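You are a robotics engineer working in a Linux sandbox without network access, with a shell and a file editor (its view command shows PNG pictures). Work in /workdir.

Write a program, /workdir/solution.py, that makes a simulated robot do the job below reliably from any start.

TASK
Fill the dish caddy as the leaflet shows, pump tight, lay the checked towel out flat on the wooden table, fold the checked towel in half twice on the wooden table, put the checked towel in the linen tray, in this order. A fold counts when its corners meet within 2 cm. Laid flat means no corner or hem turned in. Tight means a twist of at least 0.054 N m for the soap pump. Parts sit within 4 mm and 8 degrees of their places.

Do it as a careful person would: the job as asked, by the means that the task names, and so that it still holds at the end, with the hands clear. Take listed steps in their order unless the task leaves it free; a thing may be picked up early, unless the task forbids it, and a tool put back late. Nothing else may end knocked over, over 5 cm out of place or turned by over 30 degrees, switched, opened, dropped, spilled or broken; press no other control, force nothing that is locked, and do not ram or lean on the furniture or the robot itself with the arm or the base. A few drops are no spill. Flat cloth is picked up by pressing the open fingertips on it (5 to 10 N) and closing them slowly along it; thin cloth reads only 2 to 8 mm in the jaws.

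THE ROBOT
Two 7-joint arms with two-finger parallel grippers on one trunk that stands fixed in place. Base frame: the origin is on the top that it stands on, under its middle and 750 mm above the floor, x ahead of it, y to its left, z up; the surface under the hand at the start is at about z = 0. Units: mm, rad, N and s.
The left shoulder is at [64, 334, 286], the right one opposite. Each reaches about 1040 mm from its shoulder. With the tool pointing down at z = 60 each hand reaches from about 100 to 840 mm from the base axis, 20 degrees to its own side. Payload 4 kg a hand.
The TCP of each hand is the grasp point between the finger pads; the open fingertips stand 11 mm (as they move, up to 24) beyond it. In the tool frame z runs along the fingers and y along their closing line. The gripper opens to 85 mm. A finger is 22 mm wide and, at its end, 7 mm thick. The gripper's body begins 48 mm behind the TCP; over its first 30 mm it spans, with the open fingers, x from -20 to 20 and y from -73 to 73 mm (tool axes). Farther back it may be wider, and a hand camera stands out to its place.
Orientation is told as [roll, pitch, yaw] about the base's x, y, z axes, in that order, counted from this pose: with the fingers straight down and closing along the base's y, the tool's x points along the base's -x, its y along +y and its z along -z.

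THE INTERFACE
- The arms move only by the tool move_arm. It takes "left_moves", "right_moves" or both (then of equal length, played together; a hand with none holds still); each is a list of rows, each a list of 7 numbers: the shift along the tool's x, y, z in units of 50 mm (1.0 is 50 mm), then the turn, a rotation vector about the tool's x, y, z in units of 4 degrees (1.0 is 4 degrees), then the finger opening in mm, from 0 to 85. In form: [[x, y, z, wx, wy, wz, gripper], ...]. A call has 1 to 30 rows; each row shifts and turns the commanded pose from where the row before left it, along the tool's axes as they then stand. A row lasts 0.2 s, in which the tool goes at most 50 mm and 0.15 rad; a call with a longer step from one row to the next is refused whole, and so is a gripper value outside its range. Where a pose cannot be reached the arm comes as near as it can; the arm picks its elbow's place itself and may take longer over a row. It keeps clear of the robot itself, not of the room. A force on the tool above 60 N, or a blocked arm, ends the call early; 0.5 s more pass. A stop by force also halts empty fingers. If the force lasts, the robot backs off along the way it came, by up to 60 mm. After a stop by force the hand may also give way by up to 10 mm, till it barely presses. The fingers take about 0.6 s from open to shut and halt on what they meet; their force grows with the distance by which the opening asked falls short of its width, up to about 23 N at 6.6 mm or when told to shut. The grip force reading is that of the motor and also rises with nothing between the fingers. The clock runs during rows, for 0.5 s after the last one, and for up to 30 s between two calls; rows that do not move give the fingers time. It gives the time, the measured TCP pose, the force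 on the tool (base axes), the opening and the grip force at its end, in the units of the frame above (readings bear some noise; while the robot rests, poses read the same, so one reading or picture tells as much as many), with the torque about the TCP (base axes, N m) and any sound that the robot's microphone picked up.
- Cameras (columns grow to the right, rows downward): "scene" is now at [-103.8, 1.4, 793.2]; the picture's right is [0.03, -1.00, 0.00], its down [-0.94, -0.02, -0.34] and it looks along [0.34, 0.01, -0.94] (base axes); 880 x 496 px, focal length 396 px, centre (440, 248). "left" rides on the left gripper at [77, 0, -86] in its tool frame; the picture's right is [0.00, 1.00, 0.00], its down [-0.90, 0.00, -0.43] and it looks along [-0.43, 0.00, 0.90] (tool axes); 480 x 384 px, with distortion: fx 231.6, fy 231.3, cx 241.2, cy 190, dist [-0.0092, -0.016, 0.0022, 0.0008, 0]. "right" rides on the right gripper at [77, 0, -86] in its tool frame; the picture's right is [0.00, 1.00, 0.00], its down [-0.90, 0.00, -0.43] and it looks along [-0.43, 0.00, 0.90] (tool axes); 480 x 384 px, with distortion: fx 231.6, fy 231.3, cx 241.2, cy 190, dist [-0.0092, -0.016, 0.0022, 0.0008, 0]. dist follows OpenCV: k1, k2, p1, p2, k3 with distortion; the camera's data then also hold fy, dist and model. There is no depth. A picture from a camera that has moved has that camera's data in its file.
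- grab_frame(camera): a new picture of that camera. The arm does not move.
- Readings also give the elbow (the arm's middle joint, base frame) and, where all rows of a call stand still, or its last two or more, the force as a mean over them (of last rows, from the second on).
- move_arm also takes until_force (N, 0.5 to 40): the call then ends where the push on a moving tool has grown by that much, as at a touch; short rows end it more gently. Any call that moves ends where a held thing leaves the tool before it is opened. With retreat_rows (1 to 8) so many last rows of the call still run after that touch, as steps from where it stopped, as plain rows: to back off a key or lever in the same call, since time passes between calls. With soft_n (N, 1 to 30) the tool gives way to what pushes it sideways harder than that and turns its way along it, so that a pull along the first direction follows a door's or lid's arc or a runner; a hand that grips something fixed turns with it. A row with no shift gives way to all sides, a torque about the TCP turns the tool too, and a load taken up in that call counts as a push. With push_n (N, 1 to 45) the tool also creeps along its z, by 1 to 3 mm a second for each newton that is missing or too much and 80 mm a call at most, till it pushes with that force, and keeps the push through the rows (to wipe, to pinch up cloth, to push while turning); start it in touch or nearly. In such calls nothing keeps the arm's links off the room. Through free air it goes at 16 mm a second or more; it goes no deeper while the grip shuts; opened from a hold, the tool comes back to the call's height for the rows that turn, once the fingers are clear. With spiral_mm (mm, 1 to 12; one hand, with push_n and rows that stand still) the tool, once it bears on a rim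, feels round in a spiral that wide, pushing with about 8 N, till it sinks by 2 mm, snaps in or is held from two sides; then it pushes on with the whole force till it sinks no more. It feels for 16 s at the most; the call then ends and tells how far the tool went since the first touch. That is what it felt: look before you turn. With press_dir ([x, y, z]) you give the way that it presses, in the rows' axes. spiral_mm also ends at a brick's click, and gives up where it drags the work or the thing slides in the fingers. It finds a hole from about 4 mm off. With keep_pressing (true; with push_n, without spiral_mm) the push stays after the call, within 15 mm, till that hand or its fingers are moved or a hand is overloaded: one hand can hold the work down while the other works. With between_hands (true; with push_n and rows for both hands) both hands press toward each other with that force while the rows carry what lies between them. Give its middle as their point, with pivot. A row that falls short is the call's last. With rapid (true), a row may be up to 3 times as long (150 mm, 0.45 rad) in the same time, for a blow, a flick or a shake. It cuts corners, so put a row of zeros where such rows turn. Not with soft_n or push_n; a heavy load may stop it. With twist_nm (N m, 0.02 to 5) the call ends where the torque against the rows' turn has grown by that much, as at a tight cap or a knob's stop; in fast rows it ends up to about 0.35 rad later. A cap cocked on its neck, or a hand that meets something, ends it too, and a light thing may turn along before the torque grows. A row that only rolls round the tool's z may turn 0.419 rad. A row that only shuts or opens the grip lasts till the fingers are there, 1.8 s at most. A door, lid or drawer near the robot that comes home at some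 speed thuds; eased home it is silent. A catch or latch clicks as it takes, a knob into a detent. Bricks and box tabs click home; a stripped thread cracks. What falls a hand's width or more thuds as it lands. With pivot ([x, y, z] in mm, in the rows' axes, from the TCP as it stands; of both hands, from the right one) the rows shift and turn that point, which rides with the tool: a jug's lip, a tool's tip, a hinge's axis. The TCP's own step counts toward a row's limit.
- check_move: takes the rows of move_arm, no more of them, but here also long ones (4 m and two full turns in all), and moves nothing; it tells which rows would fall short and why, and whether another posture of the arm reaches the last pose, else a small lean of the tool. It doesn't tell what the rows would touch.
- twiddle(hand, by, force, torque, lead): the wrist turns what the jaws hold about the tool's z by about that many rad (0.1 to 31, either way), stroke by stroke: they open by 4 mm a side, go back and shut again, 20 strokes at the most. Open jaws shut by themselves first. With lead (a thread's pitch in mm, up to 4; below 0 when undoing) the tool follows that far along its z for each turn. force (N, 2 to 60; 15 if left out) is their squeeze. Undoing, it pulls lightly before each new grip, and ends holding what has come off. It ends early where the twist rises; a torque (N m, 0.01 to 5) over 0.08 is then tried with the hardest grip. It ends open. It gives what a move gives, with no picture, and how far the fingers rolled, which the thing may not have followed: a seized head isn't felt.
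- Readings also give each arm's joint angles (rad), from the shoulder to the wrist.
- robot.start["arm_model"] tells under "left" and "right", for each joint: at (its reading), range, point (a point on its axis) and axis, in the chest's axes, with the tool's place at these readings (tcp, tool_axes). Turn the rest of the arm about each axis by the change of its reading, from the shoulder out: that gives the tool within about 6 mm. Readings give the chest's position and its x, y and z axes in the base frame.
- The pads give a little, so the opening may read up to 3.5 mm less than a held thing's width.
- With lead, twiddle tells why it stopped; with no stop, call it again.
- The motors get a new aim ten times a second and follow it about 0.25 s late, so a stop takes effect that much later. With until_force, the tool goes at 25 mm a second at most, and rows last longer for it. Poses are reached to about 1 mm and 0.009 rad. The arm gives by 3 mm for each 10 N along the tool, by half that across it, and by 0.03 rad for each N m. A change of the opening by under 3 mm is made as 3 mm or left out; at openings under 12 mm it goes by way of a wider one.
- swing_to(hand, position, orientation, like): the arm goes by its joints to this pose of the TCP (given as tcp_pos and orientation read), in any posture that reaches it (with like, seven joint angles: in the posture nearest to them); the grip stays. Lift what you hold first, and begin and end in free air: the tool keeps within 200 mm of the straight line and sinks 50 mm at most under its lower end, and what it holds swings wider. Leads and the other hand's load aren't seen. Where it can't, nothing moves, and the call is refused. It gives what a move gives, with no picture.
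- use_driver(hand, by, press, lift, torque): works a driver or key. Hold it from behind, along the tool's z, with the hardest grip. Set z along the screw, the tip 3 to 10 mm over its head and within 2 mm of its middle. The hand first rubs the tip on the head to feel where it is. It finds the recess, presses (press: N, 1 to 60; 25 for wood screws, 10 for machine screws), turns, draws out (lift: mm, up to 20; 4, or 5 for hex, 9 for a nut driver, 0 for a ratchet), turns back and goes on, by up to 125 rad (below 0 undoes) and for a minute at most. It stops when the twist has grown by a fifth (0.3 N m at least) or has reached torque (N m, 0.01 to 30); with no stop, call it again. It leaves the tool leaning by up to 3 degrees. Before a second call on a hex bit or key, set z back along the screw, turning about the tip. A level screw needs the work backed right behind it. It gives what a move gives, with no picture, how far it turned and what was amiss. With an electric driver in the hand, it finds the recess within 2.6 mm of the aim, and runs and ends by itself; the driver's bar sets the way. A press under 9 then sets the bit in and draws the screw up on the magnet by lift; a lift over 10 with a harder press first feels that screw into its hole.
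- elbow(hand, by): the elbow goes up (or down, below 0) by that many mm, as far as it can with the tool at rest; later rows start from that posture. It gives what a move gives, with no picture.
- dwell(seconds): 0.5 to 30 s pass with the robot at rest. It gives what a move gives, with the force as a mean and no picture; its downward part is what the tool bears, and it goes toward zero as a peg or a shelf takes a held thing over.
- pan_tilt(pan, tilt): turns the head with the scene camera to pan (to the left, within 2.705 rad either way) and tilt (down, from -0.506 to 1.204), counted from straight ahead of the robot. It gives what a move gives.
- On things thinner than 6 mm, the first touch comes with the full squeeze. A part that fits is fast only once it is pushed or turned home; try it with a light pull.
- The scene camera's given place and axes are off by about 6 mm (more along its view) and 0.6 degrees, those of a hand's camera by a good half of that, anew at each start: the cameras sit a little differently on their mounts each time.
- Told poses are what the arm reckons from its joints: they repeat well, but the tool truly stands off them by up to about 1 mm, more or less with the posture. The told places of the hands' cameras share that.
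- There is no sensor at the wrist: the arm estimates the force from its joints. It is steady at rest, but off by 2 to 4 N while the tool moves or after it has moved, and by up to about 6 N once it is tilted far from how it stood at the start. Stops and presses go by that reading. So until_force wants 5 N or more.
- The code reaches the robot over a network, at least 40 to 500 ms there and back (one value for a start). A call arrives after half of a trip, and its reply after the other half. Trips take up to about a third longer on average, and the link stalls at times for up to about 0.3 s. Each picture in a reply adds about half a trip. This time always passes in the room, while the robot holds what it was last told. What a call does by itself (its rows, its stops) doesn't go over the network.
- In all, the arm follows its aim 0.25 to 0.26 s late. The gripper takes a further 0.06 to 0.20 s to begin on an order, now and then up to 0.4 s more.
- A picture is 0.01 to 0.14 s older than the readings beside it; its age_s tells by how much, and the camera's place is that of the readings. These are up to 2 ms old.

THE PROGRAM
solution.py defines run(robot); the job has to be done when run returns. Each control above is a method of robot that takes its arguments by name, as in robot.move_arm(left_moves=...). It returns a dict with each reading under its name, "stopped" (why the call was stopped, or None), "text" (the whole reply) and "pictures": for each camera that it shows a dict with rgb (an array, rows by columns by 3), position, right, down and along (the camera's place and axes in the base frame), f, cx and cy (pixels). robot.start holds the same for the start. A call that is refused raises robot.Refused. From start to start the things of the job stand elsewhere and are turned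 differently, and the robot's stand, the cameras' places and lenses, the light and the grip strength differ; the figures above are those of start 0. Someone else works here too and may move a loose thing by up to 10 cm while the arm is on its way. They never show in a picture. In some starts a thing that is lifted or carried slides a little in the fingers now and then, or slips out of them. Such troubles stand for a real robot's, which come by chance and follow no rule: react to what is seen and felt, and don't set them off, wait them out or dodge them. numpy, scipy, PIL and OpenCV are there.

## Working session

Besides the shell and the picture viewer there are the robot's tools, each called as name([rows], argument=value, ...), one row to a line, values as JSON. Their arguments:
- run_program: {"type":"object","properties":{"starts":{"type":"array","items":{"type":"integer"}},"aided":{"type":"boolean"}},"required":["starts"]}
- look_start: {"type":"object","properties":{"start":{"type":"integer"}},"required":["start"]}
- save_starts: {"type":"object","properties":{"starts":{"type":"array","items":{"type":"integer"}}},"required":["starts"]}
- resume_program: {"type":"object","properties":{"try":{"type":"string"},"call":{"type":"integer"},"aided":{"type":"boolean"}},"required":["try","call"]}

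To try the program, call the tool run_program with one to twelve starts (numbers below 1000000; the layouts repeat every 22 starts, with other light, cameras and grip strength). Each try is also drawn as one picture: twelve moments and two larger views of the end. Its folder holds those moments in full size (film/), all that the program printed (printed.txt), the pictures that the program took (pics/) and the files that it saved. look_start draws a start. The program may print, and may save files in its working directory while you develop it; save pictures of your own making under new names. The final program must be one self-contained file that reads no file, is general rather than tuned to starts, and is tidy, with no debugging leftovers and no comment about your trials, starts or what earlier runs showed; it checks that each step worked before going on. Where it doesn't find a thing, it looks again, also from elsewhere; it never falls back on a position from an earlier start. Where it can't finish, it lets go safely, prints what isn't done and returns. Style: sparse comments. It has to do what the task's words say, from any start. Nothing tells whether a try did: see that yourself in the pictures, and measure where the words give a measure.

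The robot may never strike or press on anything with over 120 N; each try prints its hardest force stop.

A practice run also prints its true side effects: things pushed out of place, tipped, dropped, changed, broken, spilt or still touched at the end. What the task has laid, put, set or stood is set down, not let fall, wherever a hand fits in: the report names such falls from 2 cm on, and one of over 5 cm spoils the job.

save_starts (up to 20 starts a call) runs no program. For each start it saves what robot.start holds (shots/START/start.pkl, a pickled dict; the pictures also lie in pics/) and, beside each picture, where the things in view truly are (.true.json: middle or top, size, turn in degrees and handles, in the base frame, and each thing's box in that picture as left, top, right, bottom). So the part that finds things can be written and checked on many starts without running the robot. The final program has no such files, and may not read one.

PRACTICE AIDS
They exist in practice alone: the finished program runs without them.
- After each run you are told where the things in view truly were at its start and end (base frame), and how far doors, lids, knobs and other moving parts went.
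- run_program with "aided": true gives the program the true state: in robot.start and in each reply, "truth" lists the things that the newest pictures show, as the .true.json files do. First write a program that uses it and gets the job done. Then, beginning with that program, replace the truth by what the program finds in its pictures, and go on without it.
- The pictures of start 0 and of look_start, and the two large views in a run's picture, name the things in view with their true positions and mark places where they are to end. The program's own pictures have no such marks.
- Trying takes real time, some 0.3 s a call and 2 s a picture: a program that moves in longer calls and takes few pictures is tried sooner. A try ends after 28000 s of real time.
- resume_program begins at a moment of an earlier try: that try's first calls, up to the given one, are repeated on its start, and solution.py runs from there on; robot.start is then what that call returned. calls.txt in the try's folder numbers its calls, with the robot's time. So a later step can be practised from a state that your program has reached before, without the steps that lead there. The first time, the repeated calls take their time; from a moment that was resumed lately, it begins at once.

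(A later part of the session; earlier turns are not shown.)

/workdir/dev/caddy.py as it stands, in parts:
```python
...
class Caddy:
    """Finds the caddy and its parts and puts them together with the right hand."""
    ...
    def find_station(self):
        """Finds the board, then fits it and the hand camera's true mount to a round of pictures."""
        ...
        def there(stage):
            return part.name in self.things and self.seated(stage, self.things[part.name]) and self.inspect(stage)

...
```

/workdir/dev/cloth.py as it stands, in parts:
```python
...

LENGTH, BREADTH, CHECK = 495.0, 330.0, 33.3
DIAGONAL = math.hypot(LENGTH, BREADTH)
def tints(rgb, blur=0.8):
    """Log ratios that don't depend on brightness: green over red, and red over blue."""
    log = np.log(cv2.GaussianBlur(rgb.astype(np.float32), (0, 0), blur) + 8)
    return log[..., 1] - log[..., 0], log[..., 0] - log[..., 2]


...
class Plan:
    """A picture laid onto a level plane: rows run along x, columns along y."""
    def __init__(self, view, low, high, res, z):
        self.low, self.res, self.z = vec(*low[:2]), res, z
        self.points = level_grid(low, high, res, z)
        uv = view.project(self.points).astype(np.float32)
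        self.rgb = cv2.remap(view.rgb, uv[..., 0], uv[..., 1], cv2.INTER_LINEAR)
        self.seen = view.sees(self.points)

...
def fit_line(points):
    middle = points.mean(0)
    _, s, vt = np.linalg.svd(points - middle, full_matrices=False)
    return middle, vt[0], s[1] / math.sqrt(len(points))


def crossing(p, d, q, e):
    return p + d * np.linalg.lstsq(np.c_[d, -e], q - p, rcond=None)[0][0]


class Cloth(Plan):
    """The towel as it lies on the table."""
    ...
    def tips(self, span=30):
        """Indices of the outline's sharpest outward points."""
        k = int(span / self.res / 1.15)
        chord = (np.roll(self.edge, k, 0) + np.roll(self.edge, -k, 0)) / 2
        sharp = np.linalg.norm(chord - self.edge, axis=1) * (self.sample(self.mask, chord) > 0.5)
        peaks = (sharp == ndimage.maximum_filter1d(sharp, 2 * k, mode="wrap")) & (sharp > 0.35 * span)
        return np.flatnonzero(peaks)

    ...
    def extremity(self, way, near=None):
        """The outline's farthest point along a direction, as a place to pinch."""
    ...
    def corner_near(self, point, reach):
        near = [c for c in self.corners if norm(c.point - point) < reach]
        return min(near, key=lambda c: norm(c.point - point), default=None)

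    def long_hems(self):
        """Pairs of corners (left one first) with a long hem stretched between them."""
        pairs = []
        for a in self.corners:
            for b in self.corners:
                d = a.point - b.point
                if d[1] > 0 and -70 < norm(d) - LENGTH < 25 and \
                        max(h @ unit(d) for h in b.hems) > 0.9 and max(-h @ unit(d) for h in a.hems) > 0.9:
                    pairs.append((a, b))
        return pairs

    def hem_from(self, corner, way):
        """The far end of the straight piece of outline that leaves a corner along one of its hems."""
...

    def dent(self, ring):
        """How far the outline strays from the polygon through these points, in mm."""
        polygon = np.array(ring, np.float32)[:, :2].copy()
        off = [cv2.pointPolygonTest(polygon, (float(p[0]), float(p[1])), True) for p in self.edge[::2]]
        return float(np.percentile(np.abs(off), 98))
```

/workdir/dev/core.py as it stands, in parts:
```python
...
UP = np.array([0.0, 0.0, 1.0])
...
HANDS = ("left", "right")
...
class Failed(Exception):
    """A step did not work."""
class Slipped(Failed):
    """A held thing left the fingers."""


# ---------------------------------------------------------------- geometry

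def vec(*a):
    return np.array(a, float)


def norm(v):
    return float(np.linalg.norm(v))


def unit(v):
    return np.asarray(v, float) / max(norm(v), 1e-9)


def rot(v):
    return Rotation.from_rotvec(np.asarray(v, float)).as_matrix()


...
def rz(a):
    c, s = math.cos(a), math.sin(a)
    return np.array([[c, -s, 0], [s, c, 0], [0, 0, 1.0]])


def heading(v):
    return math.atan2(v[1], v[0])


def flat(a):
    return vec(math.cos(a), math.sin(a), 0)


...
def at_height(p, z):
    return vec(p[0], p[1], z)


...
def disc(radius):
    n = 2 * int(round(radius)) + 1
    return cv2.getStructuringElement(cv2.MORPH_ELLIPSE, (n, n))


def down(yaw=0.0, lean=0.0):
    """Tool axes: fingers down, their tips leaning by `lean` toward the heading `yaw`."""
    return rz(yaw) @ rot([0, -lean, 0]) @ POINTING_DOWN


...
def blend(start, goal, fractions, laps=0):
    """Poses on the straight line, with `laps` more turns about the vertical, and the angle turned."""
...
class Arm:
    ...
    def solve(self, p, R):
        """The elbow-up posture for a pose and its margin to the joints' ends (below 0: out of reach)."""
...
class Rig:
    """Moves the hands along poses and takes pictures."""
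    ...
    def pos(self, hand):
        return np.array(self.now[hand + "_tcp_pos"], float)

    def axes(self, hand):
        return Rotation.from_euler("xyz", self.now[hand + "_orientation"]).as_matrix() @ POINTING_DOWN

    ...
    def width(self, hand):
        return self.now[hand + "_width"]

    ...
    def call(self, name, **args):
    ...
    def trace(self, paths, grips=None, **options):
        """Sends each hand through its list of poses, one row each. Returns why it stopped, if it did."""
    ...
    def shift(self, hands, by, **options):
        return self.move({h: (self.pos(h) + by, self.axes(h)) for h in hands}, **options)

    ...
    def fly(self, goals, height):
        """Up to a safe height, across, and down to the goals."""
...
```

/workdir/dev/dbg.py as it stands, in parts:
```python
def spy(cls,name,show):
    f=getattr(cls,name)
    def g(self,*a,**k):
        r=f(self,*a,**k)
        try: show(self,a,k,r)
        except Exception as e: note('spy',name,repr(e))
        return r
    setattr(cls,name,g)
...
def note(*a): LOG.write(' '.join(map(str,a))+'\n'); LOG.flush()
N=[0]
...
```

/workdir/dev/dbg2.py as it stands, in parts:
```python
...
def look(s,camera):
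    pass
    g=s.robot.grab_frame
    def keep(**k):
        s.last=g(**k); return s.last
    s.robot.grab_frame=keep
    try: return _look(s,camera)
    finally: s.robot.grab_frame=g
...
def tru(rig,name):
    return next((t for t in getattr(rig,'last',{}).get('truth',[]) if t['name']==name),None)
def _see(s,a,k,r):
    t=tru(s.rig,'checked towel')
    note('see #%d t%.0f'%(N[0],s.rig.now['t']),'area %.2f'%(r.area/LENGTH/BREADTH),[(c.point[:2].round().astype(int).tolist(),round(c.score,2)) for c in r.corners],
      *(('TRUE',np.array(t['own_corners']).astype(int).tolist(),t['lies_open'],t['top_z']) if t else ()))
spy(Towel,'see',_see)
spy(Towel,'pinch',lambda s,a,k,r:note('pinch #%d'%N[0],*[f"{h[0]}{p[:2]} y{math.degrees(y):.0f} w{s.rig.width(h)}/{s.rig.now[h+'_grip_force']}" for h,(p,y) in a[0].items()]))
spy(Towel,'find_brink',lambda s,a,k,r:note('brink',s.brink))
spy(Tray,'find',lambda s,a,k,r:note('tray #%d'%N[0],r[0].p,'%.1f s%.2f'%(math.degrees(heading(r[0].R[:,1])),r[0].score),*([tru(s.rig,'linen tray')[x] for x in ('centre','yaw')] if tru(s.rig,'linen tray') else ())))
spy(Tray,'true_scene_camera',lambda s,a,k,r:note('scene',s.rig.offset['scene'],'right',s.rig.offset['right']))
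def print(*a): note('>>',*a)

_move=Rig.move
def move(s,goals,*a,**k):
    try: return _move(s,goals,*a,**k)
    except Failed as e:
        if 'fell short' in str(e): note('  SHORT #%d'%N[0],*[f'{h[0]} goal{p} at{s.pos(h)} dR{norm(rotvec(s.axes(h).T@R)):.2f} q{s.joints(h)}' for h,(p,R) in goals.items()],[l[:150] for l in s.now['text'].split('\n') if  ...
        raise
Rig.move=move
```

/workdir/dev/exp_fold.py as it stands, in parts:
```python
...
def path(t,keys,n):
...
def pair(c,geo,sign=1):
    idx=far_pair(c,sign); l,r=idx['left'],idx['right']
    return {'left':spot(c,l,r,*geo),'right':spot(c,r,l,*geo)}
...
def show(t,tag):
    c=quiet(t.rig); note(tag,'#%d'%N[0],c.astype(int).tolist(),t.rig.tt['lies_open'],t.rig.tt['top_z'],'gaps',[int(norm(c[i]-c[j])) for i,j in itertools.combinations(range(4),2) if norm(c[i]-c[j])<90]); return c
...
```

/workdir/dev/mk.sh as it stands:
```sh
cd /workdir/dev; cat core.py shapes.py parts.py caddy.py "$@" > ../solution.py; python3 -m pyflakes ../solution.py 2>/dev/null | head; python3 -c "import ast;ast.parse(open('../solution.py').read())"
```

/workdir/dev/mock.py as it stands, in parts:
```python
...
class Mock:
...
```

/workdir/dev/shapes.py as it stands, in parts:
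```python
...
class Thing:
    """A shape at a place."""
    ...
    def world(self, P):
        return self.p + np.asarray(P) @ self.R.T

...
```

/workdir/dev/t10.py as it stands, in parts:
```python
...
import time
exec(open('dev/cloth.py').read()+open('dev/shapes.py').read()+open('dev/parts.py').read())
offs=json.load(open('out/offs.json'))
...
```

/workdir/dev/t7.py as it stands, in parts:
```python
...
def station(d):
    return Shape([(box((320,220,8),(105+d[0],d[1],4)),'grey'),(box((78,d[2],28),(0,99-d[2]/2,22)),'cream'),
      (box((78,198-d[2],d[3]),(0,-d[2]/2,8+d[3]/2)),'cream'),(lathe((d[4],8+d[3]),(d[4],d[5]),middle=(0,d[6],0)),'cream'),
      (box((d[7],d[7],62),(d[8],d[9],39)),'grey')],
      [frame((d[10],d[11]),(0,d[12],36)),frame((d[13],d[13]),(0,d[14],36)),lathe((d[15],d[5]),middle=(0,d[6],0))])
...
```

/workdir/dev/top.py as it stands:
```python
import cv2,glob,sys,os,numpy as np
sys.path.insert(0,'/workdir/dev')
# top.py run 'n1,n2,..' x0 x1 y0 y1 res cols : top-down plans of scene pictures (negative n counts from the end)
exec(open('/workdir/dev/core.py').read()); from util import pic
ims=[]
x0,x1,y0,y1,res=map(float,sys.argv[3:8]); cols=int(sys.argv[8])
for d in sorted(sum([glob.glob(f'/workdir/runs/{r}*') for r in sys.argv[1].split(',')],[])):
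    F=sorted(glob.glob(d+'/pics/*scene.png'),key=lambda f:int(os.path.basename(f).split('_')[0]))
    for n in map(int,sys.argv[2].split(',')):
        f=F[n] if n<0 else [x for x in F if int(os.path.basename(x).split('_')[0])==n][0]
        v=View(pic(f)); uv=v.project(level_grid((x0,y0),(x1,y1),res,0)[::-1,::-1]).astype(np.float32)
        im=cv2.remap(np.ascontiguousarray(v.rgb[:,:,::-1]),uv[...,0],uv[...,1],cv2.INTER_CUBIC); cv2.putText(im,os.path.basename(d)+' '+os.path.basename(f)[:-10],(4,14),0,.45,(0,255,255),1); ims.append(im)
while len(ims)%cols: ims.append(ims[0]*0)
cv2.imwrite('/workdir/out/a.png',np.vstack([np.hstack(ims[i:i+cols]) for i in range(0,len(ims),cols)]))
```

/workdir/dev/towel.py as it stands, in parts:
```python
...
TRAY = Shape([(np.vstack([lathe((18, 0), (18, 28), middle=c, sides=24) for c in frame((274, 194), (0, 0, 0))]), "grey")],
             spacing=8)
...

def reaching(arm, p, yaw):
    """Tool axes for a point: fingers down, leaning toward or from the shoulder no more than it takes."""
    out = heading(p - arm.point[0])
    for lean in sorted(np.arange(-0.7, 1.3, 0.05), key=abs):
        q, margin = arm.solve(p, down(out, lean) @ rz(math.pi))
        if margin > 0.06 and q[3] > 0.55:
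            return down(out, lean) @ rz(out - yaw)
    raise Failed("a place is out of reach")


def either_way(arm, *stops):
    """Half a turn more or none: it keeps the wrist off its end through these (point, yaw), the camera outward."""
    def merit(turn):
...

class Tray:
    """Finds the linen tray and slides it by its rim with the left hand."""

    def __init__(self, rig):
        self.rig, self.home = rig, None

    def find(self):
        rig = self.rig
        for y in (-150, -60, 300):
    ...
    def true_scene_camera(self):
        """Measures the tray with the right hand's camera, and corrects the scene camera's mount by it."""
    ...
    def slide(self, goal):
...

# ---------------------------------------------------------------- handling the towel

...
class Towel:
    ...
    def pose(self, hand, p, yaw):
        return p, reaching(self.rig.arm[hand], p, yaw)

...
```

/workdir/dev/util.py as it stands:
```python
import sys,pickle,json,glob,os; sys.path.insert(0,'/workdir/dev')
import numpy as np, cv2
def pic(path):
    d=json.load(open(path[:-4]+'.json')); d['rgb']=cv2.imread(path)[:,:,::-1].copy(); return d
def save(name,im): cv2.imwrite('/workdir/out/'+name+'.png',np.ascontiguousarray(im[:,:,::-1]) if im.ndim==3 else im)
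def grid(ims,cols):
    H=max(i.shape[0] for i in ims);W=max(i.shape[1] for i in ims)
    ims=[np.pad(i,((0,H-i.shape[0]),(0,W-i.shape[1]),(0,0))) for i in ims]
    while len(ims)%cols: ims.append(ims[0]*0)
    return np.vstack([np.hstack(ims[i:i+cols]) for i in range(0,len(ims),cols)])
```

```bash
cd /workdir; python3 - <<'E'
s=open('dev/towel.py').read()
head=s[:s.index('def reaching')]
tray=s[s.index('class Tray:'):s.index('# ---------------------------------------------------------------- handling the towel')]
new_reach='''def reaching(arm, p, yaw):
    """Tool axes for a point: fingers down, leaning no more than it takes, their tips level if that will do."""
    out = heading(p - arm.point[0])
    leans = sorted(np.arange(-0.7, 1.3, 0.05), key=abs)
    for way, lean in [(yaw, a) for a in leans if abs(a) < 0.42] + [(out, a) for a in leans]:
        q, margin = arm.solve(p, down(way, lean) @ rz(way - out - math.pi))
        if margin > 0.06 and q[3] > 0.55:
            return down(way, lean) @ rz(way - yaw)
    raise Failed("a place is out of reach")


'''
body='''# ---------------------------------------------------------------- holding cloth

SIDE = {"left": 1, "right": -1}
ABREAST = math.pi / 2
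TIPS = 24.0
Spot = collections.namedtuple("Spot", "point yaw inward", defaults=[np.zeros(3)])


def fingertips(arm, tip, yaw, tilt=np.zeros(3)):
    """The pose that puts the shut fingertips at a point."""
    R = rot(tilt) @ reaching(arm, tip + TIPS * UP, yaw)
    return tip - TIPS * R[:, 2], R


def wrist_room(arm, stops):
    """How far the wrist stays from the end of its turn through these (point, yaw)."""
    angles = np.unwrap([(yaw - heading(p - arm.point[0])) % (2 * math.pi) for p, yaw in stops])
    return min(angles.min(), 2 * math.pi - angles.max(), 0.45)


class Hold:
    """One hand or both that take the towel by their spots and carry it as one."""

    def __init__(self, rig, spots, ahead=()):
        self.rig, self.spots = rig, spots
        self.bearing = heading(spots["left"].point - spots["right"].point) if len(spots) == 2 else 0.0
        self.measure([spot.point for spot in spots.values()])

        def merit(twist):
            facing = sum(math.cos(twist[hand]) * SIDE[hand] > 0.5 for hand in spots)
            room = [wrist_room(rig.arm[hand], [(self.place(hand, centre, bearing), twist[hand] + bearing)
                                               for centre, bearing in [(self.centre, self.bearing), *ahead]])
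                    for hand in spots]
            return sum(room) - 0.1 * facing - 10 * (facing == 2 and self.half < 135)

        self.twist = max(({hand: spots[hand].yaw - self.bearing + flip for hand, flip in zip(spots, flips)}
                          for flips in itertools.product((0, math.pi), repeat=len(spots))), key=merit)

    def measure(self, points=None):
        points = points or [self.rig.pos(hand) + TIPS * self.rig.axes(hand)[:, 2] for hand in self.spots]
        self.centre, self.half = np.mean(points, axis=0), norm((points[0] - points[-1])[:2]) / 2

    def place(self, hand, centre, bearing):
        return centre + SIDE[hand] * self.half * flat(bearing)

    def poses(self, centre, bearing):
        return {hand: fingertips(self.rig.arm[hand], self.place(hand, centre, bearing), self.twist[hand] + bearing)
                for hand in self.spots}

    def over_spots(self, z, tilt=0.0):
        return {hand: fingertips(self.rig.arm[hand], at_height(spot.point, z), self.twist[hand] + self.bearing,
                                 tilt * np.cross(spot.inward, UP)) for hand, spot in self.spots.items()}

    def stroke(self, widths, shifts, push):
        """Shuts or opens the fingers on the table; at a hem the hand goes along, so that the inner finger rests."""
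        rig = self.rig
        rig.trace({hand: [(rig.pos(hand) + spot.inward * shift, rig.axes(hand)) for shift in shifts]
                   for hand, spot in self.spots.items()}, widths, push_n=push)

    def pinch(self, opening, push, tilt):
        """Presses the open fingertips on the cloth and closes them along it."""
        rig = self.rig
        rig.move(self.over_spots(7, tilt), step=25)
        self.stroke([opening] * 4, [0] * 4, push)
        widths = [*np.linspace(opening, 0, round(opening / 7.5) + 1)[1:], 0, 0, 0, 0]
        self.stroke(widths, [0.45 * (opening - width) for width in [opening, opening, *widths[:-2]]], push)
        self.measure()
        self.carry([at_height(self.centre, 25)], step=12)
        if not all(1 < rig.width(hand) < 16 for hand in self.spots):
            raise Failed("the pinch missed the cloth")

    def carry(self, points, bearing=None, step=35):
        """Takes the middle between the fingertips through these points. A turn is made on the way to the first."""
        rig, bearing = self.rig, self.bearing if bearing is None else bearing
        paths = {hand: [rig.pose(hand)] for hand in self.spots}
        for centre in points:
            goals, turn = self.poses(centre, bearing), bearing - self.bearing
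            angle = max(blend(paths[hand][-1], goal, [])[1] for hand, goal in goals.items())
            n = math.ceil(max((norm(centre - self.centre) + abs(turn) * self.half) / step, angle / 0.09, 1))
            for hand, goal in goals.items():
                fractions = np.arange(1, n + 1) / n
                for t, (p, R) in zip(fractions, blend(paths[hand][-1], goal, fractions)[0]):
                    bulge = flat(self.bearing + t * turn) - (1 - t) * flat(self.bearing) - t * flat(bearing)
                    paths[hand].append((p + SIDE[hand] * self.half * bulge, R))
            self.centre, self.bearing = centre, bearing
        stopped = rig.trace({hand: path[1:] for hand, path in paths.items()})
        if stopped or any(norm(rig.pos(hand) - path[-1][0]) > 15 for hand, path in paths.items()):
            raise Failed(stopped or "a hand fell short of its goal")

    def stretch(self):
        """Moves the hands apart till the cloth between them is taut."""
        self.half = DIAGONAL / 2 - 20
        self.rig.move(self.poses(self.centre, self.bearing), step=4, until_force=6)
        self.measure()
        self.half -= 5

    def smooth_out(self):
        """Lets go while pressing, so that the outer fingers stroke the pinched corners flat."""
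        self.stroke([0] * 4, [0] * 4, 8)
        with contextlib.suppress(Slipped):
            self.stroke([13, 20, 28, 35, 43, 50, 50, 50], [0, -4, -8, -12, -17, -21, -25, -25], 8)
        let_go(self.rig, self.spots, 50)


def let_go(rig, hands, opening=40):
    with contextlib.suppress(Slipped):
        if any(rig.grip[hand] < opening for hand in hands):
            rig.trace({hand: [rig.pose(hand)] * 4 for hand in hands}, [15, opening, opening, opening])
    rig.grip.update({hand: opening for hand in hands})
    with contextlib.suppress(Slipped):
        rig.shift(hands, 70 * UP, step=25)


# ---------------------------------------------------------------- the towel's steps

class Towel:
    """Lays the towel out, folds it twice and puts it in the tray."""

    def __init__(self, rig, middle):
        self.rig, self.middle, self.tray = rig, middle, Tray(rig)
        self.brink = self.last = None
        self.done, self.random = [], np.random.default_rng(0)

    def park(self, hands=HANDS):
        self.rig.fly({hand: (vec(370, self.middle + SIDE[hand] * 460, 290), down(-SIDE[hand] * 1.57))
                      for hand in hands}, 150)

    def see(self, left=310):
        return Cloth(self.rig.look("scene"), (100, self.middle - 390), (self.brink + 20, self.middle + left))

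    def survey(self, left=310):
        self.park()
        return self.see(left)

    def find_brink(self):
        """Where the table ends, far from the robot."""
        self.park()
        plan = Plan(self.rig.look("scene"), (450, self.middle - 250), (700, self.middle + 250), 2, 0)
        fall = np.diff(cv2.GaussianBlur(plan.rgb, (0, 0), 1).mean(2), axis=0)
        self.brink = float(plan.points[np.argmin(np.median(fall, axis=1)), 0, 0]) - 6

    def can_pinch(self, hand, point):
        return (190 < norm(at_height(point - self.rig.arm[hand].point[0], 0)) < 710 and norm(point[:2]) > 130 and
                point[0] < self.brink - 6 and point[1] > self.middle - 375)

    def take(self, cloth, spots, ahead=(), opening=38, push=8, tilt=0.0):
        """Pinches the towel at these spots, provided that it still lies as it was seen."""
        rig, hold = self.rig, Hold(self.rig, spots, ahead)
        rig.grip.update({hand: opening for hand in spots})
        rig.fly(hold.over_spots(80, tilt), 140)
        if cloth.has_moved(rig.look("scene")):
            raise Moved("the towel has been moved")
        hold.pinch(opening, push, tilt)
        return hold

    def trail(self, hand):
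        """Lifts the towel clear by one hand and lays it across the table, or in a heap if the tray is there."""
        rig, side, arm = self.rig, SIDE[hand], self.rig.arm[hand]
        rig.move({hand: fingertips(arm, at_height(rig.pos(hand), 280), heading(-rig.axes(hand)[:, 0]))})
        start, end = (side * 260, -side * 210) if self.tray.aside else (-200, -220)
        rig.move({hand: fingertips(arm, vec(450, self.middle + start, 545), -side * 2.2)}, ease=True)
        rig.move({hand: fingertips(arm, vec(380, self.middle + end, 21), -side * 2.2)}, step=40)
        self.last = rig.pos(hand)
        let_go(rig, [hand])

    def draw_out(self, cloth):
        """A first or fresh start: hangs the towel from a corner or a tip."""
        ways = [flat(a) for a in self.random.uniform(0, 2 * math.pi, 10)]
        away = cloth.centre if self.last is None else self.last
        for tip in cloth.corners + sorted(map(cloth.extremity, ways), key=lambda c: -norm(c.point - away)):
            point = tip.point + 28 * tip.inward
            for hand in HANDS[::1 if point[1] > 0 else -1]:
                if self.can_pinch(hand, point):
                    self.take(cloth, {hand: Spot(point, heading(tip.inward))}, opening=42)
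                    return self.trail(hand)
        raise Failed("the towel is out of reach")

    def pairs(self, cloth):
        """Two spots to hold the towel by and the way to go on, the most promising first."""
        def by_edge(corner, toward):
            along, across = sorted(corner.hems, key=lambda hem: -hem @ (toward - corner.point))
            return Spot(corner.point + 15 * along + 13 * across, heading(along) + math.pi / 2, along)

        def by_corner(corner, toward):
            along, across = sorted(corner.hems, key=lambda hem: -hem @ (toward - corner.point))
            return Spot(corner.point + 20 * along + 30 * across, heading(along))

        def by_tip(tip, toward):
            way = unit(tip.inward + unit(toward - tip.point))
            return Spot(tip.point + 28 * way, heading(way))

        for a, b in cloth.long_hems():
            yield self.lay_out, by_edge(a, b.point), by_edge(b, a.point)
        hems = [(c, cloth.hem_from(c, c.hems[k]), c.hems[1 - k]) for c in cloth.corners for k in (0, 1)]
        for corner, end, across in sorted(hems, key=lambda h: -norm(h[1] - h[0].point)):
            way = unit(end - corner.point)
            if norm(end - corner.point) > BREADTH + 20:
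                yield self.spread, by_corner(corner, end), Spot(end - 45 * way + 30 * across, heading(way))
        for corner, i in itertools.product(cloth.corners, cloth.tips()):
            span = cloth.edge[i] - corner.point
            if -100 < norm(span) - LENGTH < 15 and max(hem @ unit(span) for hem in corner.hems) > 0.96:
                tip = cloth.extremity(unit(span), cloth.edge[i])
                yield self.spread, by_corner(corner, tip.point), by_tip(tip, corner.point)
        hull = cloth.edge[spatial.ConvexHull(cloth.edge[:, :2]).vertices]
        a, b = max(itertools.combinations(hull, 2), key=lambda pair: norm(pair[0] - pair[1]))
        if norm(a - b) > 400:
            yield self.spread, by_tip(cloth.extremity(a - b), b), by_tip(cloth.extremity(b - a), a)

    def lanes(self, y):
        return [(vec(x, y, 0), ABREAST) for x in (self.brink, 250)]

    def draw_in(self, hold, x):
        """Hangs the cloth beyond the table's edge and draws it back over the edge, so that it trails flat."""
        y, out = hold.centre[1], self.brink + 50
        hold.carry([vec(out, y, hold.centre[2]), vec(out, y, 66), vec(out - 110, y, 31), vec(x, y, 21)], step=25)

    def spread(self, cloth, spots):
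        """Opens the towel further, from any two places."""
        hold = self.take(cloth, spots, self.lanes(self.middle))
        hold.half -= 5
        hold.carry([at_height(hold.centre, 180)], step=45)
        hold.carry([vec(450, self.middle, 310)], ABREAST)
        hold.stretch()
        self.draw_in(hold, self.brink - 240)
        while hold.centre[0] > 215:
            over = self.see().edge[:, 0].max() - (self.brink - 22)
            if over < 4:
                break
            hold.carry([hold.centre - (min(over + 5, 40), 0, 0)], step=20)
        hold.carry([at_height(hold.centre, 9)])
        let_go(self.rig, HANDS)

    def lay_out(self, cloth, spots):
        """Hangs the towel from both corners of a long hem and lays it down, that hem leading as it did."""
        hold = self.take(cloth, spots, self.lanes(self.middle), opening=36)
        way = np.sign((hold.centre - cloth.centre) @ flat(hold.bearing - ABREAST))
        drop, half = BREADTH - 15, LENGTH / 2 - 31
        end = self.brink - 22 - BREADTH / 2 + way * (BREADTH / 2 - 13)
        hold.carry([at_height(hold.centre, 150)], step=45)
        hold.half = max(half, hold.half)
        hold.carry([vec(380, self.middle, drop + 30)], ABREAST)
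        hold.carry([vec(end - way * (drop + 35), self.middle, drop + 30)], step=20)
        hold.carry([vec(end - way * back, self.middle, z)
                    for back, z in ((drop + 35, drop), (drop, drop - 12), (30, 28), (0, 7))], step=25)
        hold.smooth_out()

    def flatten(self):
        for _ in range(ROUNDS):
            try:
                cloth = self.survey()
                if cloth.lies_flat():
                    return cloth
                for go_on, *pair in self.pairs(cloth):
                    spots = dict(zip(HANDS, sorted(pair, key=lambda spot: -spot.point[1])))
                    if all(self.can_pinch(hand, spot.point) for hand, spot in spots.items()):
                        go_on(cloth, spots)
                        break
                else:
                    self.draw_out(cloth)
            except Failed as why:
                self.recover(why)
        raise Failed("the towel could not be laid flat")

    def fold(self, cloth, size, y, opening, push):
        """Lifts the cloth by the middle of its long sides, so that its halves hang together, and lays it down."""
        ring = cloth.rectangle(size)
        near, far = sorted(((ring[0] + ring[1]) / 2, (ring[2] + ring[3]) / 2), key=lambda p: p[0] + 0.5 * p[1])
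        way, drop = unit(far - near), size[0] / 2
        hold = self.take(cloth, {"left": Spot(far - 20 * way, heading(way)), "right": Spot(near + 20 * way, heading(way))},
                         self.lanes(y), opening, push)
        hold.half += 1
        hold.carry([at_height(hold.centre, drop + 36)], step=25)
        hold.carry([vec(480, y, drop + 36)], ABREAST, step=25)
        self.draw_in(hold, self.brink - drop - 5)
        hold.carry([vec(self.brink - drop - 25, y, 11)], step=8)
        let_go(self.rig, HANDS)
        cloth = self.survey()
        cloth.rectangle((size[1], drop))
        return cloth

    def stow(self, tray):
        """Takes the folded towel by its last crease and lays it in the tray."""
        cloth = self.survey(left=-40)
        ring = cloth.rectangle(PAD)
        a, b = min(ring[:2], ring[2:], key=lambda side: side[0][0] + side[1][0])
        along = unit(a - b) * np.sign((a - b)[1])
        inward, bearing = np.cross(along, UP), heading(tray.R[:, 0])
        spots = {hand: Spot((a + b) / 2 + SIDE[hand] * (norm(a - b) / 2 - 23) * along + 8 * inward, heading(along), inward)
                 for hand in HANDS}
        hold = self.take(cloth, spots, [(tray.p, bearing)], opening=40, push=11, tilt=0.1)
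        hold.carry([at_height(hold.centre, 200)], step=20)
        hold.carry([tray.world(vec(0, -100, 200))], bearing, step=20)
        hold.carry([tray.world(vec(0, -100 + 138 * math.sin(a) + 12 * a, 4 + max(138 * math.cos(a), 10)))
                    for a in np.linspace(0, 1.5, 11)], step=20)
        let_go(self.rig, HANDS, 26)

    def recover(self, why):
        """Gets both hands free; a towel that one hand still holds is laid down first."""
        rig = self.rig
        print(f"towel: {why}")
        holding = [hand for hand in HANDS if rig.grip[hand] == 0 and rig.width(hand) > 1 and
                   (rig.pos(hand)[2] > 75 or rig.pos(hand)[0] > self.brink - 150)]
        free = [hand for hand in HANDS if hand not in holding[:1]]
        with contextlib.suppress(Failed):
            let_go(rig, free)
            self.park(free)
            for hand in holding[:1]:
                self.trail(hand)
        if any(rig.grip[hand] == 0 for hand in HANDS):
            let_go(rig, HANDS)
'''
tray=tray.replace("self.rig, self.home = rig, None","self.rig, self.home, self.aside = rig, None, False")
open('dev/towel.py','w').write(head+new_reach+tray+body)

s=open('dev/cloth.py').read()
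s=s.replace("LENGTH, BREADTH, CHECK = 495.0, 330.0, 33.3","LENGTH, BREADTH, CHECK = 492.0, 328.0, 33.0\nPAD = BREADTH * 0 + LENGTH / 2, BREADTH / 2".replace("BREADTH * 0 + ",""))
s=s.replace("-70 < norm(d) - LENGTH < 25","-65 < norm(d) - LENGTH < 20")
s=s[:s.index("    def dent(self")]+'''    def rectangle(self, size):
        """The corners of a towel that lies as a rectangle of this size, in a ring that begins with a long side."""
        ring = [at_height(p, self.z) for p in cv2.boxPoints(cv2.minAreaRect(self.edge[:, :2].astype(np.float32)))]
        ring = np.roll(ring, int(norm(ring[0] - ring[1]) < norm(ring[1] - ring[2])), 0)
        if max(abs(norm(ring[i] - ring[i + 1]) - size[i]) for i in (0, 1)) < 40:
            lines, stray = [], []
            for a, b in zip(ring, np.roll(ring, -1, 0)):
                along, off = (self.edge - a) @ unit(b - a), np.abs(np.cross(self.edge - a, unit(b - a))[:, 2])
                side = self.edge[(np.abs(along / norm(b - a) - 0.5) < 0.4) & (off < 45)]
                lines.append(fit_line(side if len(side) > 20 else np.array([a, b]))[:2])
            ring = np.array([crossing(*lines[i - 1], *lines[i]) for i in range(4)])
            polygon = ring[:, :2].astype(np.float32)
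            stray = [abs(cv2.pointPolygonTest(polygon, (float(x), float(y)), True)) for x, y, _ in self.edge[::2]]
            excess = np.linalg.norm(ring - np.roll(ring, -1, 0), axis=1) - np.tile(size, 2)
            note('rect', size, excess, 'stray %.1f'%np.percentile(stray, 98))
            if np.abs(excess).max() < 13 and np.percentile(stray, 98) < 8:
                return ring
        raise Failed("the towel's edges do not meet")

    def lies_flat(self):
        try:
            return all(self.corner_near(p, 12) for p in self.rectangle((LENGTH, BREADTH)))
        except Failed:
            return False

    def has_moved(self, view):
        """Whether a newer picture shows green where there was none."""
        green = tints(Plan(view, self.low, self.high, self.res, self.z).rgb)[0] > 0.3
        before = cv2.dilate((self.green > 0.2).astype(np.uint8), disc(2)) > 0
        note('moved? %.3f'%(np.sum(green & ~before)/(green.sum()+1)))
        return np.sum(green & ~before) > 0.08 * green.sum() + 150
'''
s=s.replace("self.low, self.res, self.z = vec(*low[:2]), res, z","self.low, self.high, self.res, self.z = vec(*low[:2]), high, res, z")
open('dev/cloth.py','w').write(s)
s=open('dev/core.py').read()
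s=s.replace('''    """A held thing left the fingers."""
''','''    """A held thing left the fingers."""


class Moved(Failed):
    """A thing no longer lies as it was seen."""
''')
open('dev/core.py','w').write(s)

s=open('dev/dbg2.py').read()
a=s.index("def _see(s"); b=s.index("spy(Towel,'find_brink'")
s=s[:a]+'''def _see(s,a,k,r):
    t=tru(s.rig,'checked towel'); more=[]
    if t:
        c=np.array(t['own_corners']); g=[round(norm(c[i]-c[j])) for i,j in itertools.combinations(range(4),2) if norm(c[i]-c[j])<70]
        more=['TRUE',c.astype(int).tolist(),t['lies_open'],t['top_z'],*(['GAPS',g] if g else [])]
    note('see #%d t%.0f'%(N[0],s.rig.now['t']),'a%.2f'%(r.area/LENGTH/BREADTH),[c.point[:2].round().astype(int).tolist() for c in r.corners],*more)
spy(Towel,'see',_see)
def enter(cls,name,show):
    f=getattr(cls,name)
    def g(self,*a,**k):
        show(self,a,k); return f(self,*a,**k)
    setattr(cls,name,g)
for n in ('spread','lay_out','draw_out','fold','stow'): enter(Towel,n,lambda s,a,k,n=n:note('>>',n,'#%d'%N[0]))
_pinch=Hold.pinch
def pinch(s,*a):
    try: return _pinch(s,*a)
    finally: note('pinch #%d'%N[0],*[f"{h[0]}{p.point[:2].round()} y{math.degrees(s.twist[h]+s.bearing):.0f} w{s.rig.width(h)}/{s.rig.now[h+'_grip_force']}" for h,p in s.spots.items()])
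Hold.pinch=pinch
spy(Hold,'stretch',lambda s,a,k,r:note('stretched %.0f'%(2*s.half+10)))
'''+s[b:]
s+='''
_hm=Cloth.has_moved
Cloth.has_moved=lambda s,v:(note('chk #%d'%N[0]),_hm(s,v))[1]
'''
open('dev/dbg2.py','w').write(s)
E
cat > dev/run_flat.py <<'E'
ROUNDS=8
def rest(towel):
    cloth=towel.flatten(); print('FLAT')
    cloth=towel.fold(cloth,(LENGTH,BREADTH),towel.middle,38,8)
    cloth=towel.fold(cloth,(BREADTH,LENGTH/2),towel.middle-185,62,14)
    towel.tray.slide(towel.tray.home); towel.tray.aside=False
    towel.stow(towel.tray.find()[0]); towel.survey(420)
def run(robot):
    rig=Rig(robot); rig.fly({'left':(vec(380,300,300),down(-1.57))},300)
    caddy=Caddy(rig); caddy.find_station()
    towel=Towel(rig,caddy.station.p[1]+515)
    try:
        rig.call('pan_tilt',pan=0,tilt=1.1)
        towel.tray.true_scene_camera()
        towel.tray.slide(Thing(TRAY,(385,towel.middle+415,0))); towel.tray.aside=True
        towel.find_brink()
        rest(towel)
    except Failed as why: print('FAILED',why)
E
cat > dev/run_e.py <<'E'
def run(robot):
    rig=Rig(robot); t=Towel(rig,-45); t.brink=566
    rig.offset['scene']=vec(-0.9,-3.4,-2.3,9.4,-2.9,-3.); t.tray.aside=True; t.tray.home=Thing(TRAY,(382,102,0))
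    try: rest(t)
    except Failed as e: note('FAILED',e)
E
sh dev/mk.sh cloth.py towel.py dbg.py dbg2.py run_flat.py run_e.py; cat dev/t20.py dev/mock.py
```

```text
from mock import *
exec(open('/workdir/dev/mock.py').read().split("os.chdir")[0])
import mock
mock.ROUNDS=1
for f in ['shots/19/pics/000_scene.png','runs/010_start9/pics/013_scene.png','runs/012_start9/pics/047_scene.png','runs/010_start9/pics/061_scene.png','runs/013_start9/pics/078_scene.png']:
    rig=Rig(Mock([f])); t=Towel(rig,-45); t.park(); t.find_brink()
    try: t.flatten()
    except Failed as e: pass
rig=Rig(Mock(['shots/0/pics/000_scene.png'])); t=Towel(rig,-45); mock.TRIES=1
for f in (t.tray.true_scene_camera,lambda:t.tray.slide(Thing(TRAY,(385,370,0)))):
    try: f()
    except Failed as e: note(e)
from util import *
import math,os
os.chdir('/workdir/out')
exec(open('/workdir/solution.py').read())
class Mock:
    class Refused(Exception): pass
    def __init__(s,pics,start=0):
        s.start=pickle.load(open(f'/workdir/shots/{start}/start.pkl','rb')); s.now=dict(s.start); s.pics=pics; s.i=0
        s.arm={h:Arm(s.start['arm_model'][h],np.array(s.start['chest position'])) for h in HANDS}
        s.now['stopped']=None; s.now['text']=''
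    def reply(s): s.now=dict(s.now); return s.now
    def grab_frame(s,camera):
        r={}; r['pictures']={camera:pic('/workdir/'+s.pics[min(s.i,len(s.pics)-1)])}; s.i+=1; return r
    def put(s,h,p,R,q):
        s.now[h+'_tcp_pos']=p.round(1).tolist(); s.now[h+'_orientation']=Rotation.from_matrix(R@POINTING_DOWN).as_euler('xyz').tolist(); s.now[h+'_joint angles']=q.tolist()
        s.now[h+'_elbow']=s.arm[h].forward(q)[2][3].tolist()
    def move_arm(s,**k):
        s.now=dict(s.now)
        for h in HANDS:
            if h+'_moves' in k:
                p=np.array(s.now[h+'_tcp_pos']);R=Rotation.from_euler('xyz',s.now[h+'_orientation']).as_matrix()@POINTING_DOWN;q=np.array(s.now[h+'_joint angles']);w=9
                for r in k[h+'_moves']:
                    assert norm(r[:3])<=1.001 and norm(r[3:6])*math.radians(4)<=.1501 and 0<=r[6]<=85,r
                    p=p+R@np.array(r[:3])*50;R=R@rot(np.array(r[3:6])*math.radians(4)); q,miss=s.arm[h].follow(q,p,R); w=min(w,s.arm[h].margin(q),9 if miss<3 else -1)
                if w<-.02: note('   tight',h,p,round(w,2),q)
                s.put(h,p,R,q); s.now[h+'_width']=max(r[6],2.3)
        s.now['t']+=.5+.2*len(k.get('left_moves') or k['right_moves']); return s.now
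    def swing_to(s,hand,position,orientation,like):
        note('   swing',hand); s.put(hand,np.array(position),Rotation.from_euler('xyz',orientation).as_matrix()@POINTING_DOWN,np.array(like)); return s.reply()
    def elbow(s,hand,by): return s.reply()
    def pan_tilt(s,**k): return s.reply()
    def dwell(s,**k): return s.reply()
```

```bash
cd /workdir; cat > dev/t22.py <<'E'
from mock import *
import mock,time
def T(pics):
    rig=Rig(Mock(pics)); t=Towel(rig,-45); t.brink=566; t.tray.aside=True
    rig.offset['scene']=vec(-0.9,-3.4,-2.3,9.4,-2.9,-3.); return t
def go(f):
    t0=time.time()
    try: f()
    except Failed as e: note('FAILED',e)
    note('--- %.1f s'%(time.time()-t0))
mock.ROUNDS=1
flat_,half,pad='runs/037_start0/pics/188_scene.png','runs/041_start0/pics/231_scene.png','runs/043_start0/pics/256_scene.png'
for f in [flat_,'runs/036_start0/pics/161_scene.png','shots/19/pics/000_scene.png','runs/012_start9/pics/047_scene.png','runs/013_start9/pics/078_scene.png']:
    t=T([f]); go(t.flatten)
t=T([half,half,pad]); go(lambda:t.fold(t.survey(),(BREADTH,LENGTH/2),-230,62,14))
t=T([flat_,flat_,half]); c=t.survey(); c.rectangle=lambda s:np.array([[220,203,2],[220,-290,2],[545,-290,2],[545,203,2.]]); go(lambda:t.fold(c,(LENGTH,BREADTH),-45,38,8))
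for p,a in (((306,130,0),-26),((317,117,0),25),((301,183,0),8),((385,113,0),3)):
    t=T([pad]); c=t.survey(); c.rectangle=lambda s:np.array([[352,-107,2],[352,-353,2],[517,-353,2],[517,-107,2.]]); t.survey=lambda **k:c
    go(lambda:t.stow(Thing(TRAY,p,rz(math.radians(a)))))
E
cd dev; python3 t22.py; cat ../out/log.txt | cut -c1-200
```

```text
see #3 t8 a0.99 [[220, -286], [549, -288], [563, 176], [232, 201]]
rect (492.0, 328.0) [  3.9  -0.6 -24.1   2.7] stray 4.5
>> lay_out #3
chk #6
moved? 0.000
pinch #10 l[547. 162.] y168 w2.3/0.3 r[ 536. -273.] y182 w2.3/0.0
FAILED the towel could not be laid flat
--- 0.3 s
see #20 t8 a0.88 [[228, -286], [521, -303], [537, 188], [268, 195]]
rect (492.0, 328.0) [ -8.6 -21.8  -2.1 -48.9] stray 11.9
>> lay_out #20
chk #23
moved? 0.000
pinch #27 l[524. 173.] y182 w2.3/0.3 r[ 509. -287.] y176 w2.3/0.0
FAILED the towel could not be laid flat
--- 0.3 s
see #37 t8 a0.25 []
>> draw_out #37
chk #40
moved? 0.000
pinch #44 r[ 334. -337.] y99 w2.3/0.0
FAILED the towel could not be laid flat
--- 0.3 s
see #52 t8 a0.57 [[314, 80]]
>> spread #52
chk #55
moved? 0.000
pinch #59 l[349.  71.] y-68 w2.3/0.3 r[ 471. -254.] y111 w2.3/0.0
stretched 551
see #64 t32 a0.57 [[314, 80]]
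see #66 t33 a0.57 [[314, 80]]
see #68 t35 a0.57 [[314, 80]]
FAILED the towel could not be laid flat
--- 0.7 s
see #75 t8 a0.47 [[249, -167]]
>> spread #75
chk #78
moved? 0.000
pinch #82 l[548. 150.] y-134 w2.3/0.3 r[ 274. -147.] y227 w2.3/0.0
stretched 551
see #87 t33 a0.47 [[249, -167]]
see #89 t34 a0.47 [[249, -167]]
see #91 t36 a0.47 [[249, -167]]
see #93 t36 a0.47 [[249, -167]]
FAILED the towel could not be laid flat
--- 0.8 s
see #100 t8 a0.51 [[281, -211], [523, -216], [525, 117], [282, 120]]
>> fold #100
rect (328.0, 246.0) [ 5.4 -3.7  6.   1.5] stray 2.7
chk #103
moved? 0.000
pinch #107 l[507. -48.] y179 w2.3/0.3 r[302. -45.] y179 w2.3/0.0
see #116 t38 a0.25 [[353, -159], [518, -170], [516, 75], [353, 76]]
rect (246.0, 164.0) [-3.2 -3.2  0.9 -1.6] stray 2.9
--- 0.5 s
see #119 t8 a0.99 [[220, -286], [549, -288], [563, 176], [232, 201]]
>> fold #119
chk #122
moved? 0.000
pinch #126 l[525. -44.] y180 w2.3/0.3 r[240. -44.] y180 w2.3/0.0
see #135 t39 a0.51 [[281, -211], [523, -216], [525, 117], [282, 120]]
rect (328.0, 246.0) [ 5.4 -3.7  6.   1.5] stray 2.7
--- 0.3 s
see #138 t8 a0.25 [[353, -159], [518, -170], [516, 75], [353, 76]]
>> stow #138
chk #141
moved? 0.000
pinch #145 l[ 360. -130.] y270 w2.3/0.3 r[ 360. -330.] y90 w2.3/0.0
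   tight right [172.3  84.  224. ] -1.86 [ 1.3  0.4 -0.   1.7  0.   1.1 -4.9]
   tight right [240.5 223.9  38. ] -1.87 [ 1.2  0.9 -0.   1.3  0.   0.9 -4.9]
   tight right [240.5 223.9  38. ] -1.81 [ 1.2  0.9 -0.   1.3  0.   0.9 -4.9]
   tight right [240.5 223.9  84.7] -1.7 [ 0.8  1.1 -1.   1.3  0.9  1.3 -1.2]
--- 0.2 s
see #154 t8 a0.25 [[353, -159], [518, -170], [516, 75], [353, 76]]
>> stow #154
chk #157
moved? 0.000
pinch #161 l[ 360. -130.] y270 w2.3/0.3 r[ 360. -330.] y270 w2.3/0.0
--- 0.2 s
see #169 t8 a0.25 [[353, -159], [518, -170], [516, 75], [353, 76]]
>> stow #169
chk #172
moved? 0.000
pinch #176 l[ 360. -130.] y270 w2.3/0.3 r[ 360. -330.] y270 w2.3/0.0
--- 0.2 s
see #184 t8 a0.25 [[353, -159], [518, -170], [516, 75], [353, 76]]
>> stow #184
chk #187
moved? 0.000
pinch #191 l[ 360. -130.] y270 w2.3/0.3 r[ 360. -330.] y270 w2.3/0.0
--- 0.2 s
```

```bash
cd /workdir; python3 - <<'E'
s=open('dev/towel.py').read()
s=s.replace("""    angles = np.unwrap([(yaw - heading(p - arm.point[0])) % (2 * math.pi) for p, yaw in stops])
""","""    angles = np.array([yaw - heading(p - arm.point[0]) for p, yaw in stops])
    angles += angles[0] % (2 * math.pi) - angles[0]
""")
open('dev/towel.py','w').write(s)
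E
sh dev/mk.sh cloth.py towel.py dbg.py dbg2.py run_flat.py run_e.py; cd dev; python3 t22.py; grep -c tight ../out/log.txt
```

```text
0
```

resume_program(try="034_start0", call=129, aided=true)

```text
start 0: the program ran to its end; ended at 526 s after 135 calls; force stops 0; side effects: towel tray was pushed out of place; picture: runs/046_start0/film.png
truly, at the start (base frame, mm): drip cup middle [484.0, -642.0, 23.0], turned -109.0 degrees; palm brush middle [516.0, -540.0, 41.0], turned -167.0 degrees; dish sponge middle [353.0, -680.0, 32.0], turned -57.0 degrees; soap flask middle [346.0, -587.0, 57.0], turned 87.0 degrees; soap pump middle [433.0, -488.0, 20.0], turned -148.0 degrees; checked towel middle [363.0, -236.0, 21.0], its own corners [[432.0, -297.0, 1.0], [440.0, -201.0, 21.0], [220.0, -204.0, 1.0], [291.0, -288.0, 1.0]], 20% lying open; wooden table top [165.0, -230.0, 0.0], turned -90.0 degrees; towel tray top [382.0, 102.0, 4.0], turned 89.0 degrees; linen tray middle [382.0, 102.0, 14.0], turned 89.0 degrees; caddy board middle [365.0, -560.0, 35.0], turned 90.0 degrees; dish caddy middle [260.0, -560.0, 22.0], turned 90.0 degrees
truly, at the end (base frame, mm): palm brush middle [516.0, -540.0, 41.0], turned -167.0 degrees; soap flask middle [346.0, -587.0, 57.0], turned 87.0 degrees; soap pump middle [433.0, -488.0, 20.0], turned -148.0 degrees; checked towel middle [374.0, -41.0, 2.0], its own corners [[210.0, 207.0, 8.0], [538.0, 188.0, 1.0], [546.0, -277.0, 3.0], [214.0, -285.0, 1.0]], 98% lying open; wooden table top [165.0, -230.0, 0.0], turned -90.0 degrees; towel tray top [386.0, 370.0, 4.0], turned 90.0 degrees; linen tray middle [386.0, 370.0, 14.0], turned 90.0 degrees; caddy board middle [365.0, -560.0, 35.0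], turned 90.0 degrees; dish caddy middle [260.0, -560.0, 22.0], turned 90.0 degrees
```

```bash
cd /workdir; grep -v '^chk\|^moved? 0.00' runs/046_start0/log.txt | cut -c1-220
```

```text
see #2 t243 a0.88 [[228, -286], [521, -303], [537, 188], [268, 195]] TRUE [[272, 202, 4], [537, 188, 2], [525, -307, 4], [258, -288, 9]] 0.89 18.0
rect (492.0, 328.0) [ -8.9 -21.8  -2.  -48.9] stray 12.0
>> lay_out #2
pinch #9 l[524. 173.] y182 w2.4/23.0 r[ 509. -287.] y176 w2.7/6.5
see #19 t276 a0.99 [[218, -283], [548, -274], [547, 187], [218, 204]] TRUE [[215, 205, 9], [542, 190, 2], [548, -281, 4], [217, -287, 1]] 0.97 13.0
rect (492.0, 328.0) [ -1.3   0.2 -19.4   4.8] stray 6.5
>> lay_out #19
pinch #26 l[534. 172.] y177 w2.4/23.2 r[ 533. -261.] y188 w2.4/22.9
see #36 t311 a0.99 [[214, -278], [546, -271], [546, 183], [222, 207]] TRUE [[218, 209, 9], [541, 189, 2], [548, -277, 3], [214, -282, 1]] 0.97 15.0
rect (492.0, 328.0) [  0.2  -1.3 -15.1   4.4] stray 8.4
>> lay_out #36
pinch #43 l[534. 170.] y182 w2.4/22.6 r[ 532. -259.] y188 w2.4/22.8
see #53 t348 a0.99 [[212, -287], [544, -280], [539, 177], [212, 199]] TRUE [[208, 200, 8], [535, 174, 1], [544, -285, 3], [211, -292, 1]] 0.98 16.0
rect (492.0, 328.0) [ -0.6  -0.2 -16.8   3.6] stray 7.0
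>> lay_out #53
pinch #60 l[525. 165.] y178 w2.4/22.9 r[ 529. -266.] y190 w2.4/22.2
see #70 t386 a0.99 [[211, -282], [544, -274], [544, 183], [215, 205]] TRUE [[212, 207, 8], [542, 187, 1], [544, -279, 3], [210, -287, 1]] 0.99 14.0
rect (492.0, 328.0) [  1.3  -1.8 -19.    4.7] stray 7.3
>> lay_out #70
pinch #77 l[530. 169.] y177 w2.7/4.2 r[ 528. -261.] y192 w2.7/6.2
see #87 t423 a0.99 [[212, -283], [543, -273], [545, 185], [215, 204]] TRUE [[211, 206, 8], [542, 188, 2], [543, -280, 3], [211, -287, 1]] 0.99 14.0
rect (492.0, 328.0) [  1.3  -2.5 -17.9   6.2] stray 6.7
>> lay_out #87
pinch #94 l[531. 171.] y175 w2.4/23.5 r[ 527. -261.] y191 w2.7/9.9
see #104 t460 a0.99 [[210, -283], [538, -269], [543, 184], [213, 205]] TRUE [[209, 206, 8], [540, 187, 1], [542, -276, 3], [210, -287, 1]] 0.97 14.0
rect (492.0, 328.0) [  1.1  -4.5 -19.7   6.7] stray 7.5
>> lay_out #104
pinch #111 l[529. 170.] y174 w2.7/4.4 r[ 523. -257.] y188 w2.7/6.0
see #121 t495 a0.99 [[218, -287], [546, -271], [542, 181], [212, 200]] TRUE [[209, 202, 8], [539, 185, 1], [548, -277, 3], [216, -291, 1]] 0.98 14.0
rect (492.0, 328.0) [  1.6  -2.9 -20.6   5.7] stray 7.7
>> lay_out #121
pinch #128 l[528. 168.] y176 w2.4/23.1 r[ 531. -258.] y189 w2.7/8.1
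FAILED the towel could not be laid flat
```

```bash
cd /workdir; sed -n 140,149p runs/046_start0/calls.txt; sed -n 163,168p runs/038_start0/calls.txt; python3 dev/top.py 046 -2,-4 400 590 -320 230 0.65 2
```

```text
140 258.5 s move_arm
141 261.2 s move_arm
142 266.4 s move_arm
143 267.9 s move_arm
144 270.4 s move_arm
145 271.7 s move_arm
146 272.8 s move_arm
147 275.9 s move_arm
148 276.2 s grab_frame
149 279.6 s move_arm
163 293.1 s grab_frame
164 294.7 s move_arm
165 296.3 s move_arm
166 298.6 s move_arm
167 300.0 s move_arm
168 300.2 s grab_frame
```

View /workdir/out/a.png

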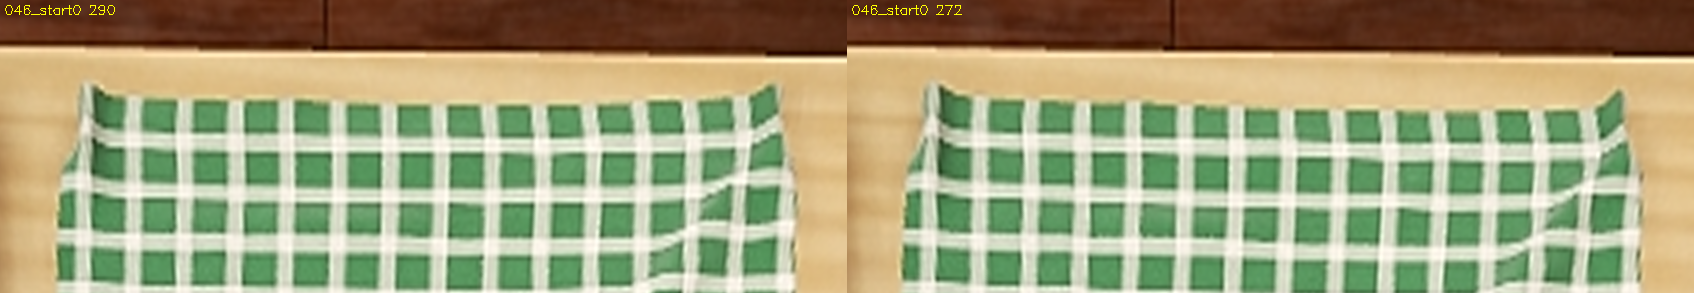

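```bash
cd /workdir; python3 - <<'E'
s=open('dev/towel.py').read()
s=s.replace("Spot(corner.point + 15 * along + 13 * across","Spot(corner.point + INSET * along + 13 * across")
s=s.replace("drop, half = BREADTH - 15, LENGTH / 2 - 31","drop, half = BREADTH - 15, LENGTH / 2 - INSET - 16")
s=s.replace("""            self.stroke([13, 20, 28, 35, 43, 50, 50, 50], [0, -4, -8, -12, -17, -21, -25, -25], 8)
        let_go(self.rig, self.spots, 50)""","""            self.stroke([*np.linspace(13, 56, 7), 56, 56], -np.linspace(0, SWEEP, 9), 8)
        let_go(self.rig, self.spots, 56)""")
s=s.replace("TIPS = 24.0\n","TIPS = 24.0\nINSET, SWEEP = 32.0, 30.0\n")
open('dev/towel.py','w').write(s)
s=open('dev/cloth.py').read()
s=s.replace("                    pairs.append((a, b))\n        return pairs","                    pairs.append((a, b))\n        return sorted(pairs, key=lambda pair: -norm(pair[0].point - pair[1].point))")
open('dev/cloth.py','w').write(s)
E
cat > dev/run_e.py <<'E'
def setup(robot):
    rig=Rig(robot); t=Towel(rig,-45); t.brink=566
    rig.offset['scene']=vec(-0.9,-3.4,-2.3,9.4,-2.9,-3.); t.tray.aside=True; t.tray.home=Thing(TRAY,(382,102,0)); return t
def run(robot):
    global INSET,SWEEP,ROUNDS
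    t=setup(robot); ROUNDS=1
    lf=Cloth.lies_flat; Cloth.lies_flat=lambda s:lf(s) and False
    for INSET,SWEEP in ((32,30),(32,30),(42,34),(42,34),(26,30),(26,30)):
        note('VARIANT',INSET,SWEEP)
        try: t.flatten()
        except Failed as e: pass
    t.survey().lies_flat()
E
sh dev/mk.sh cloth.py towel.py dbg.py dbg2.py run_flat.py run_e.py
```

```text
(no output)
```

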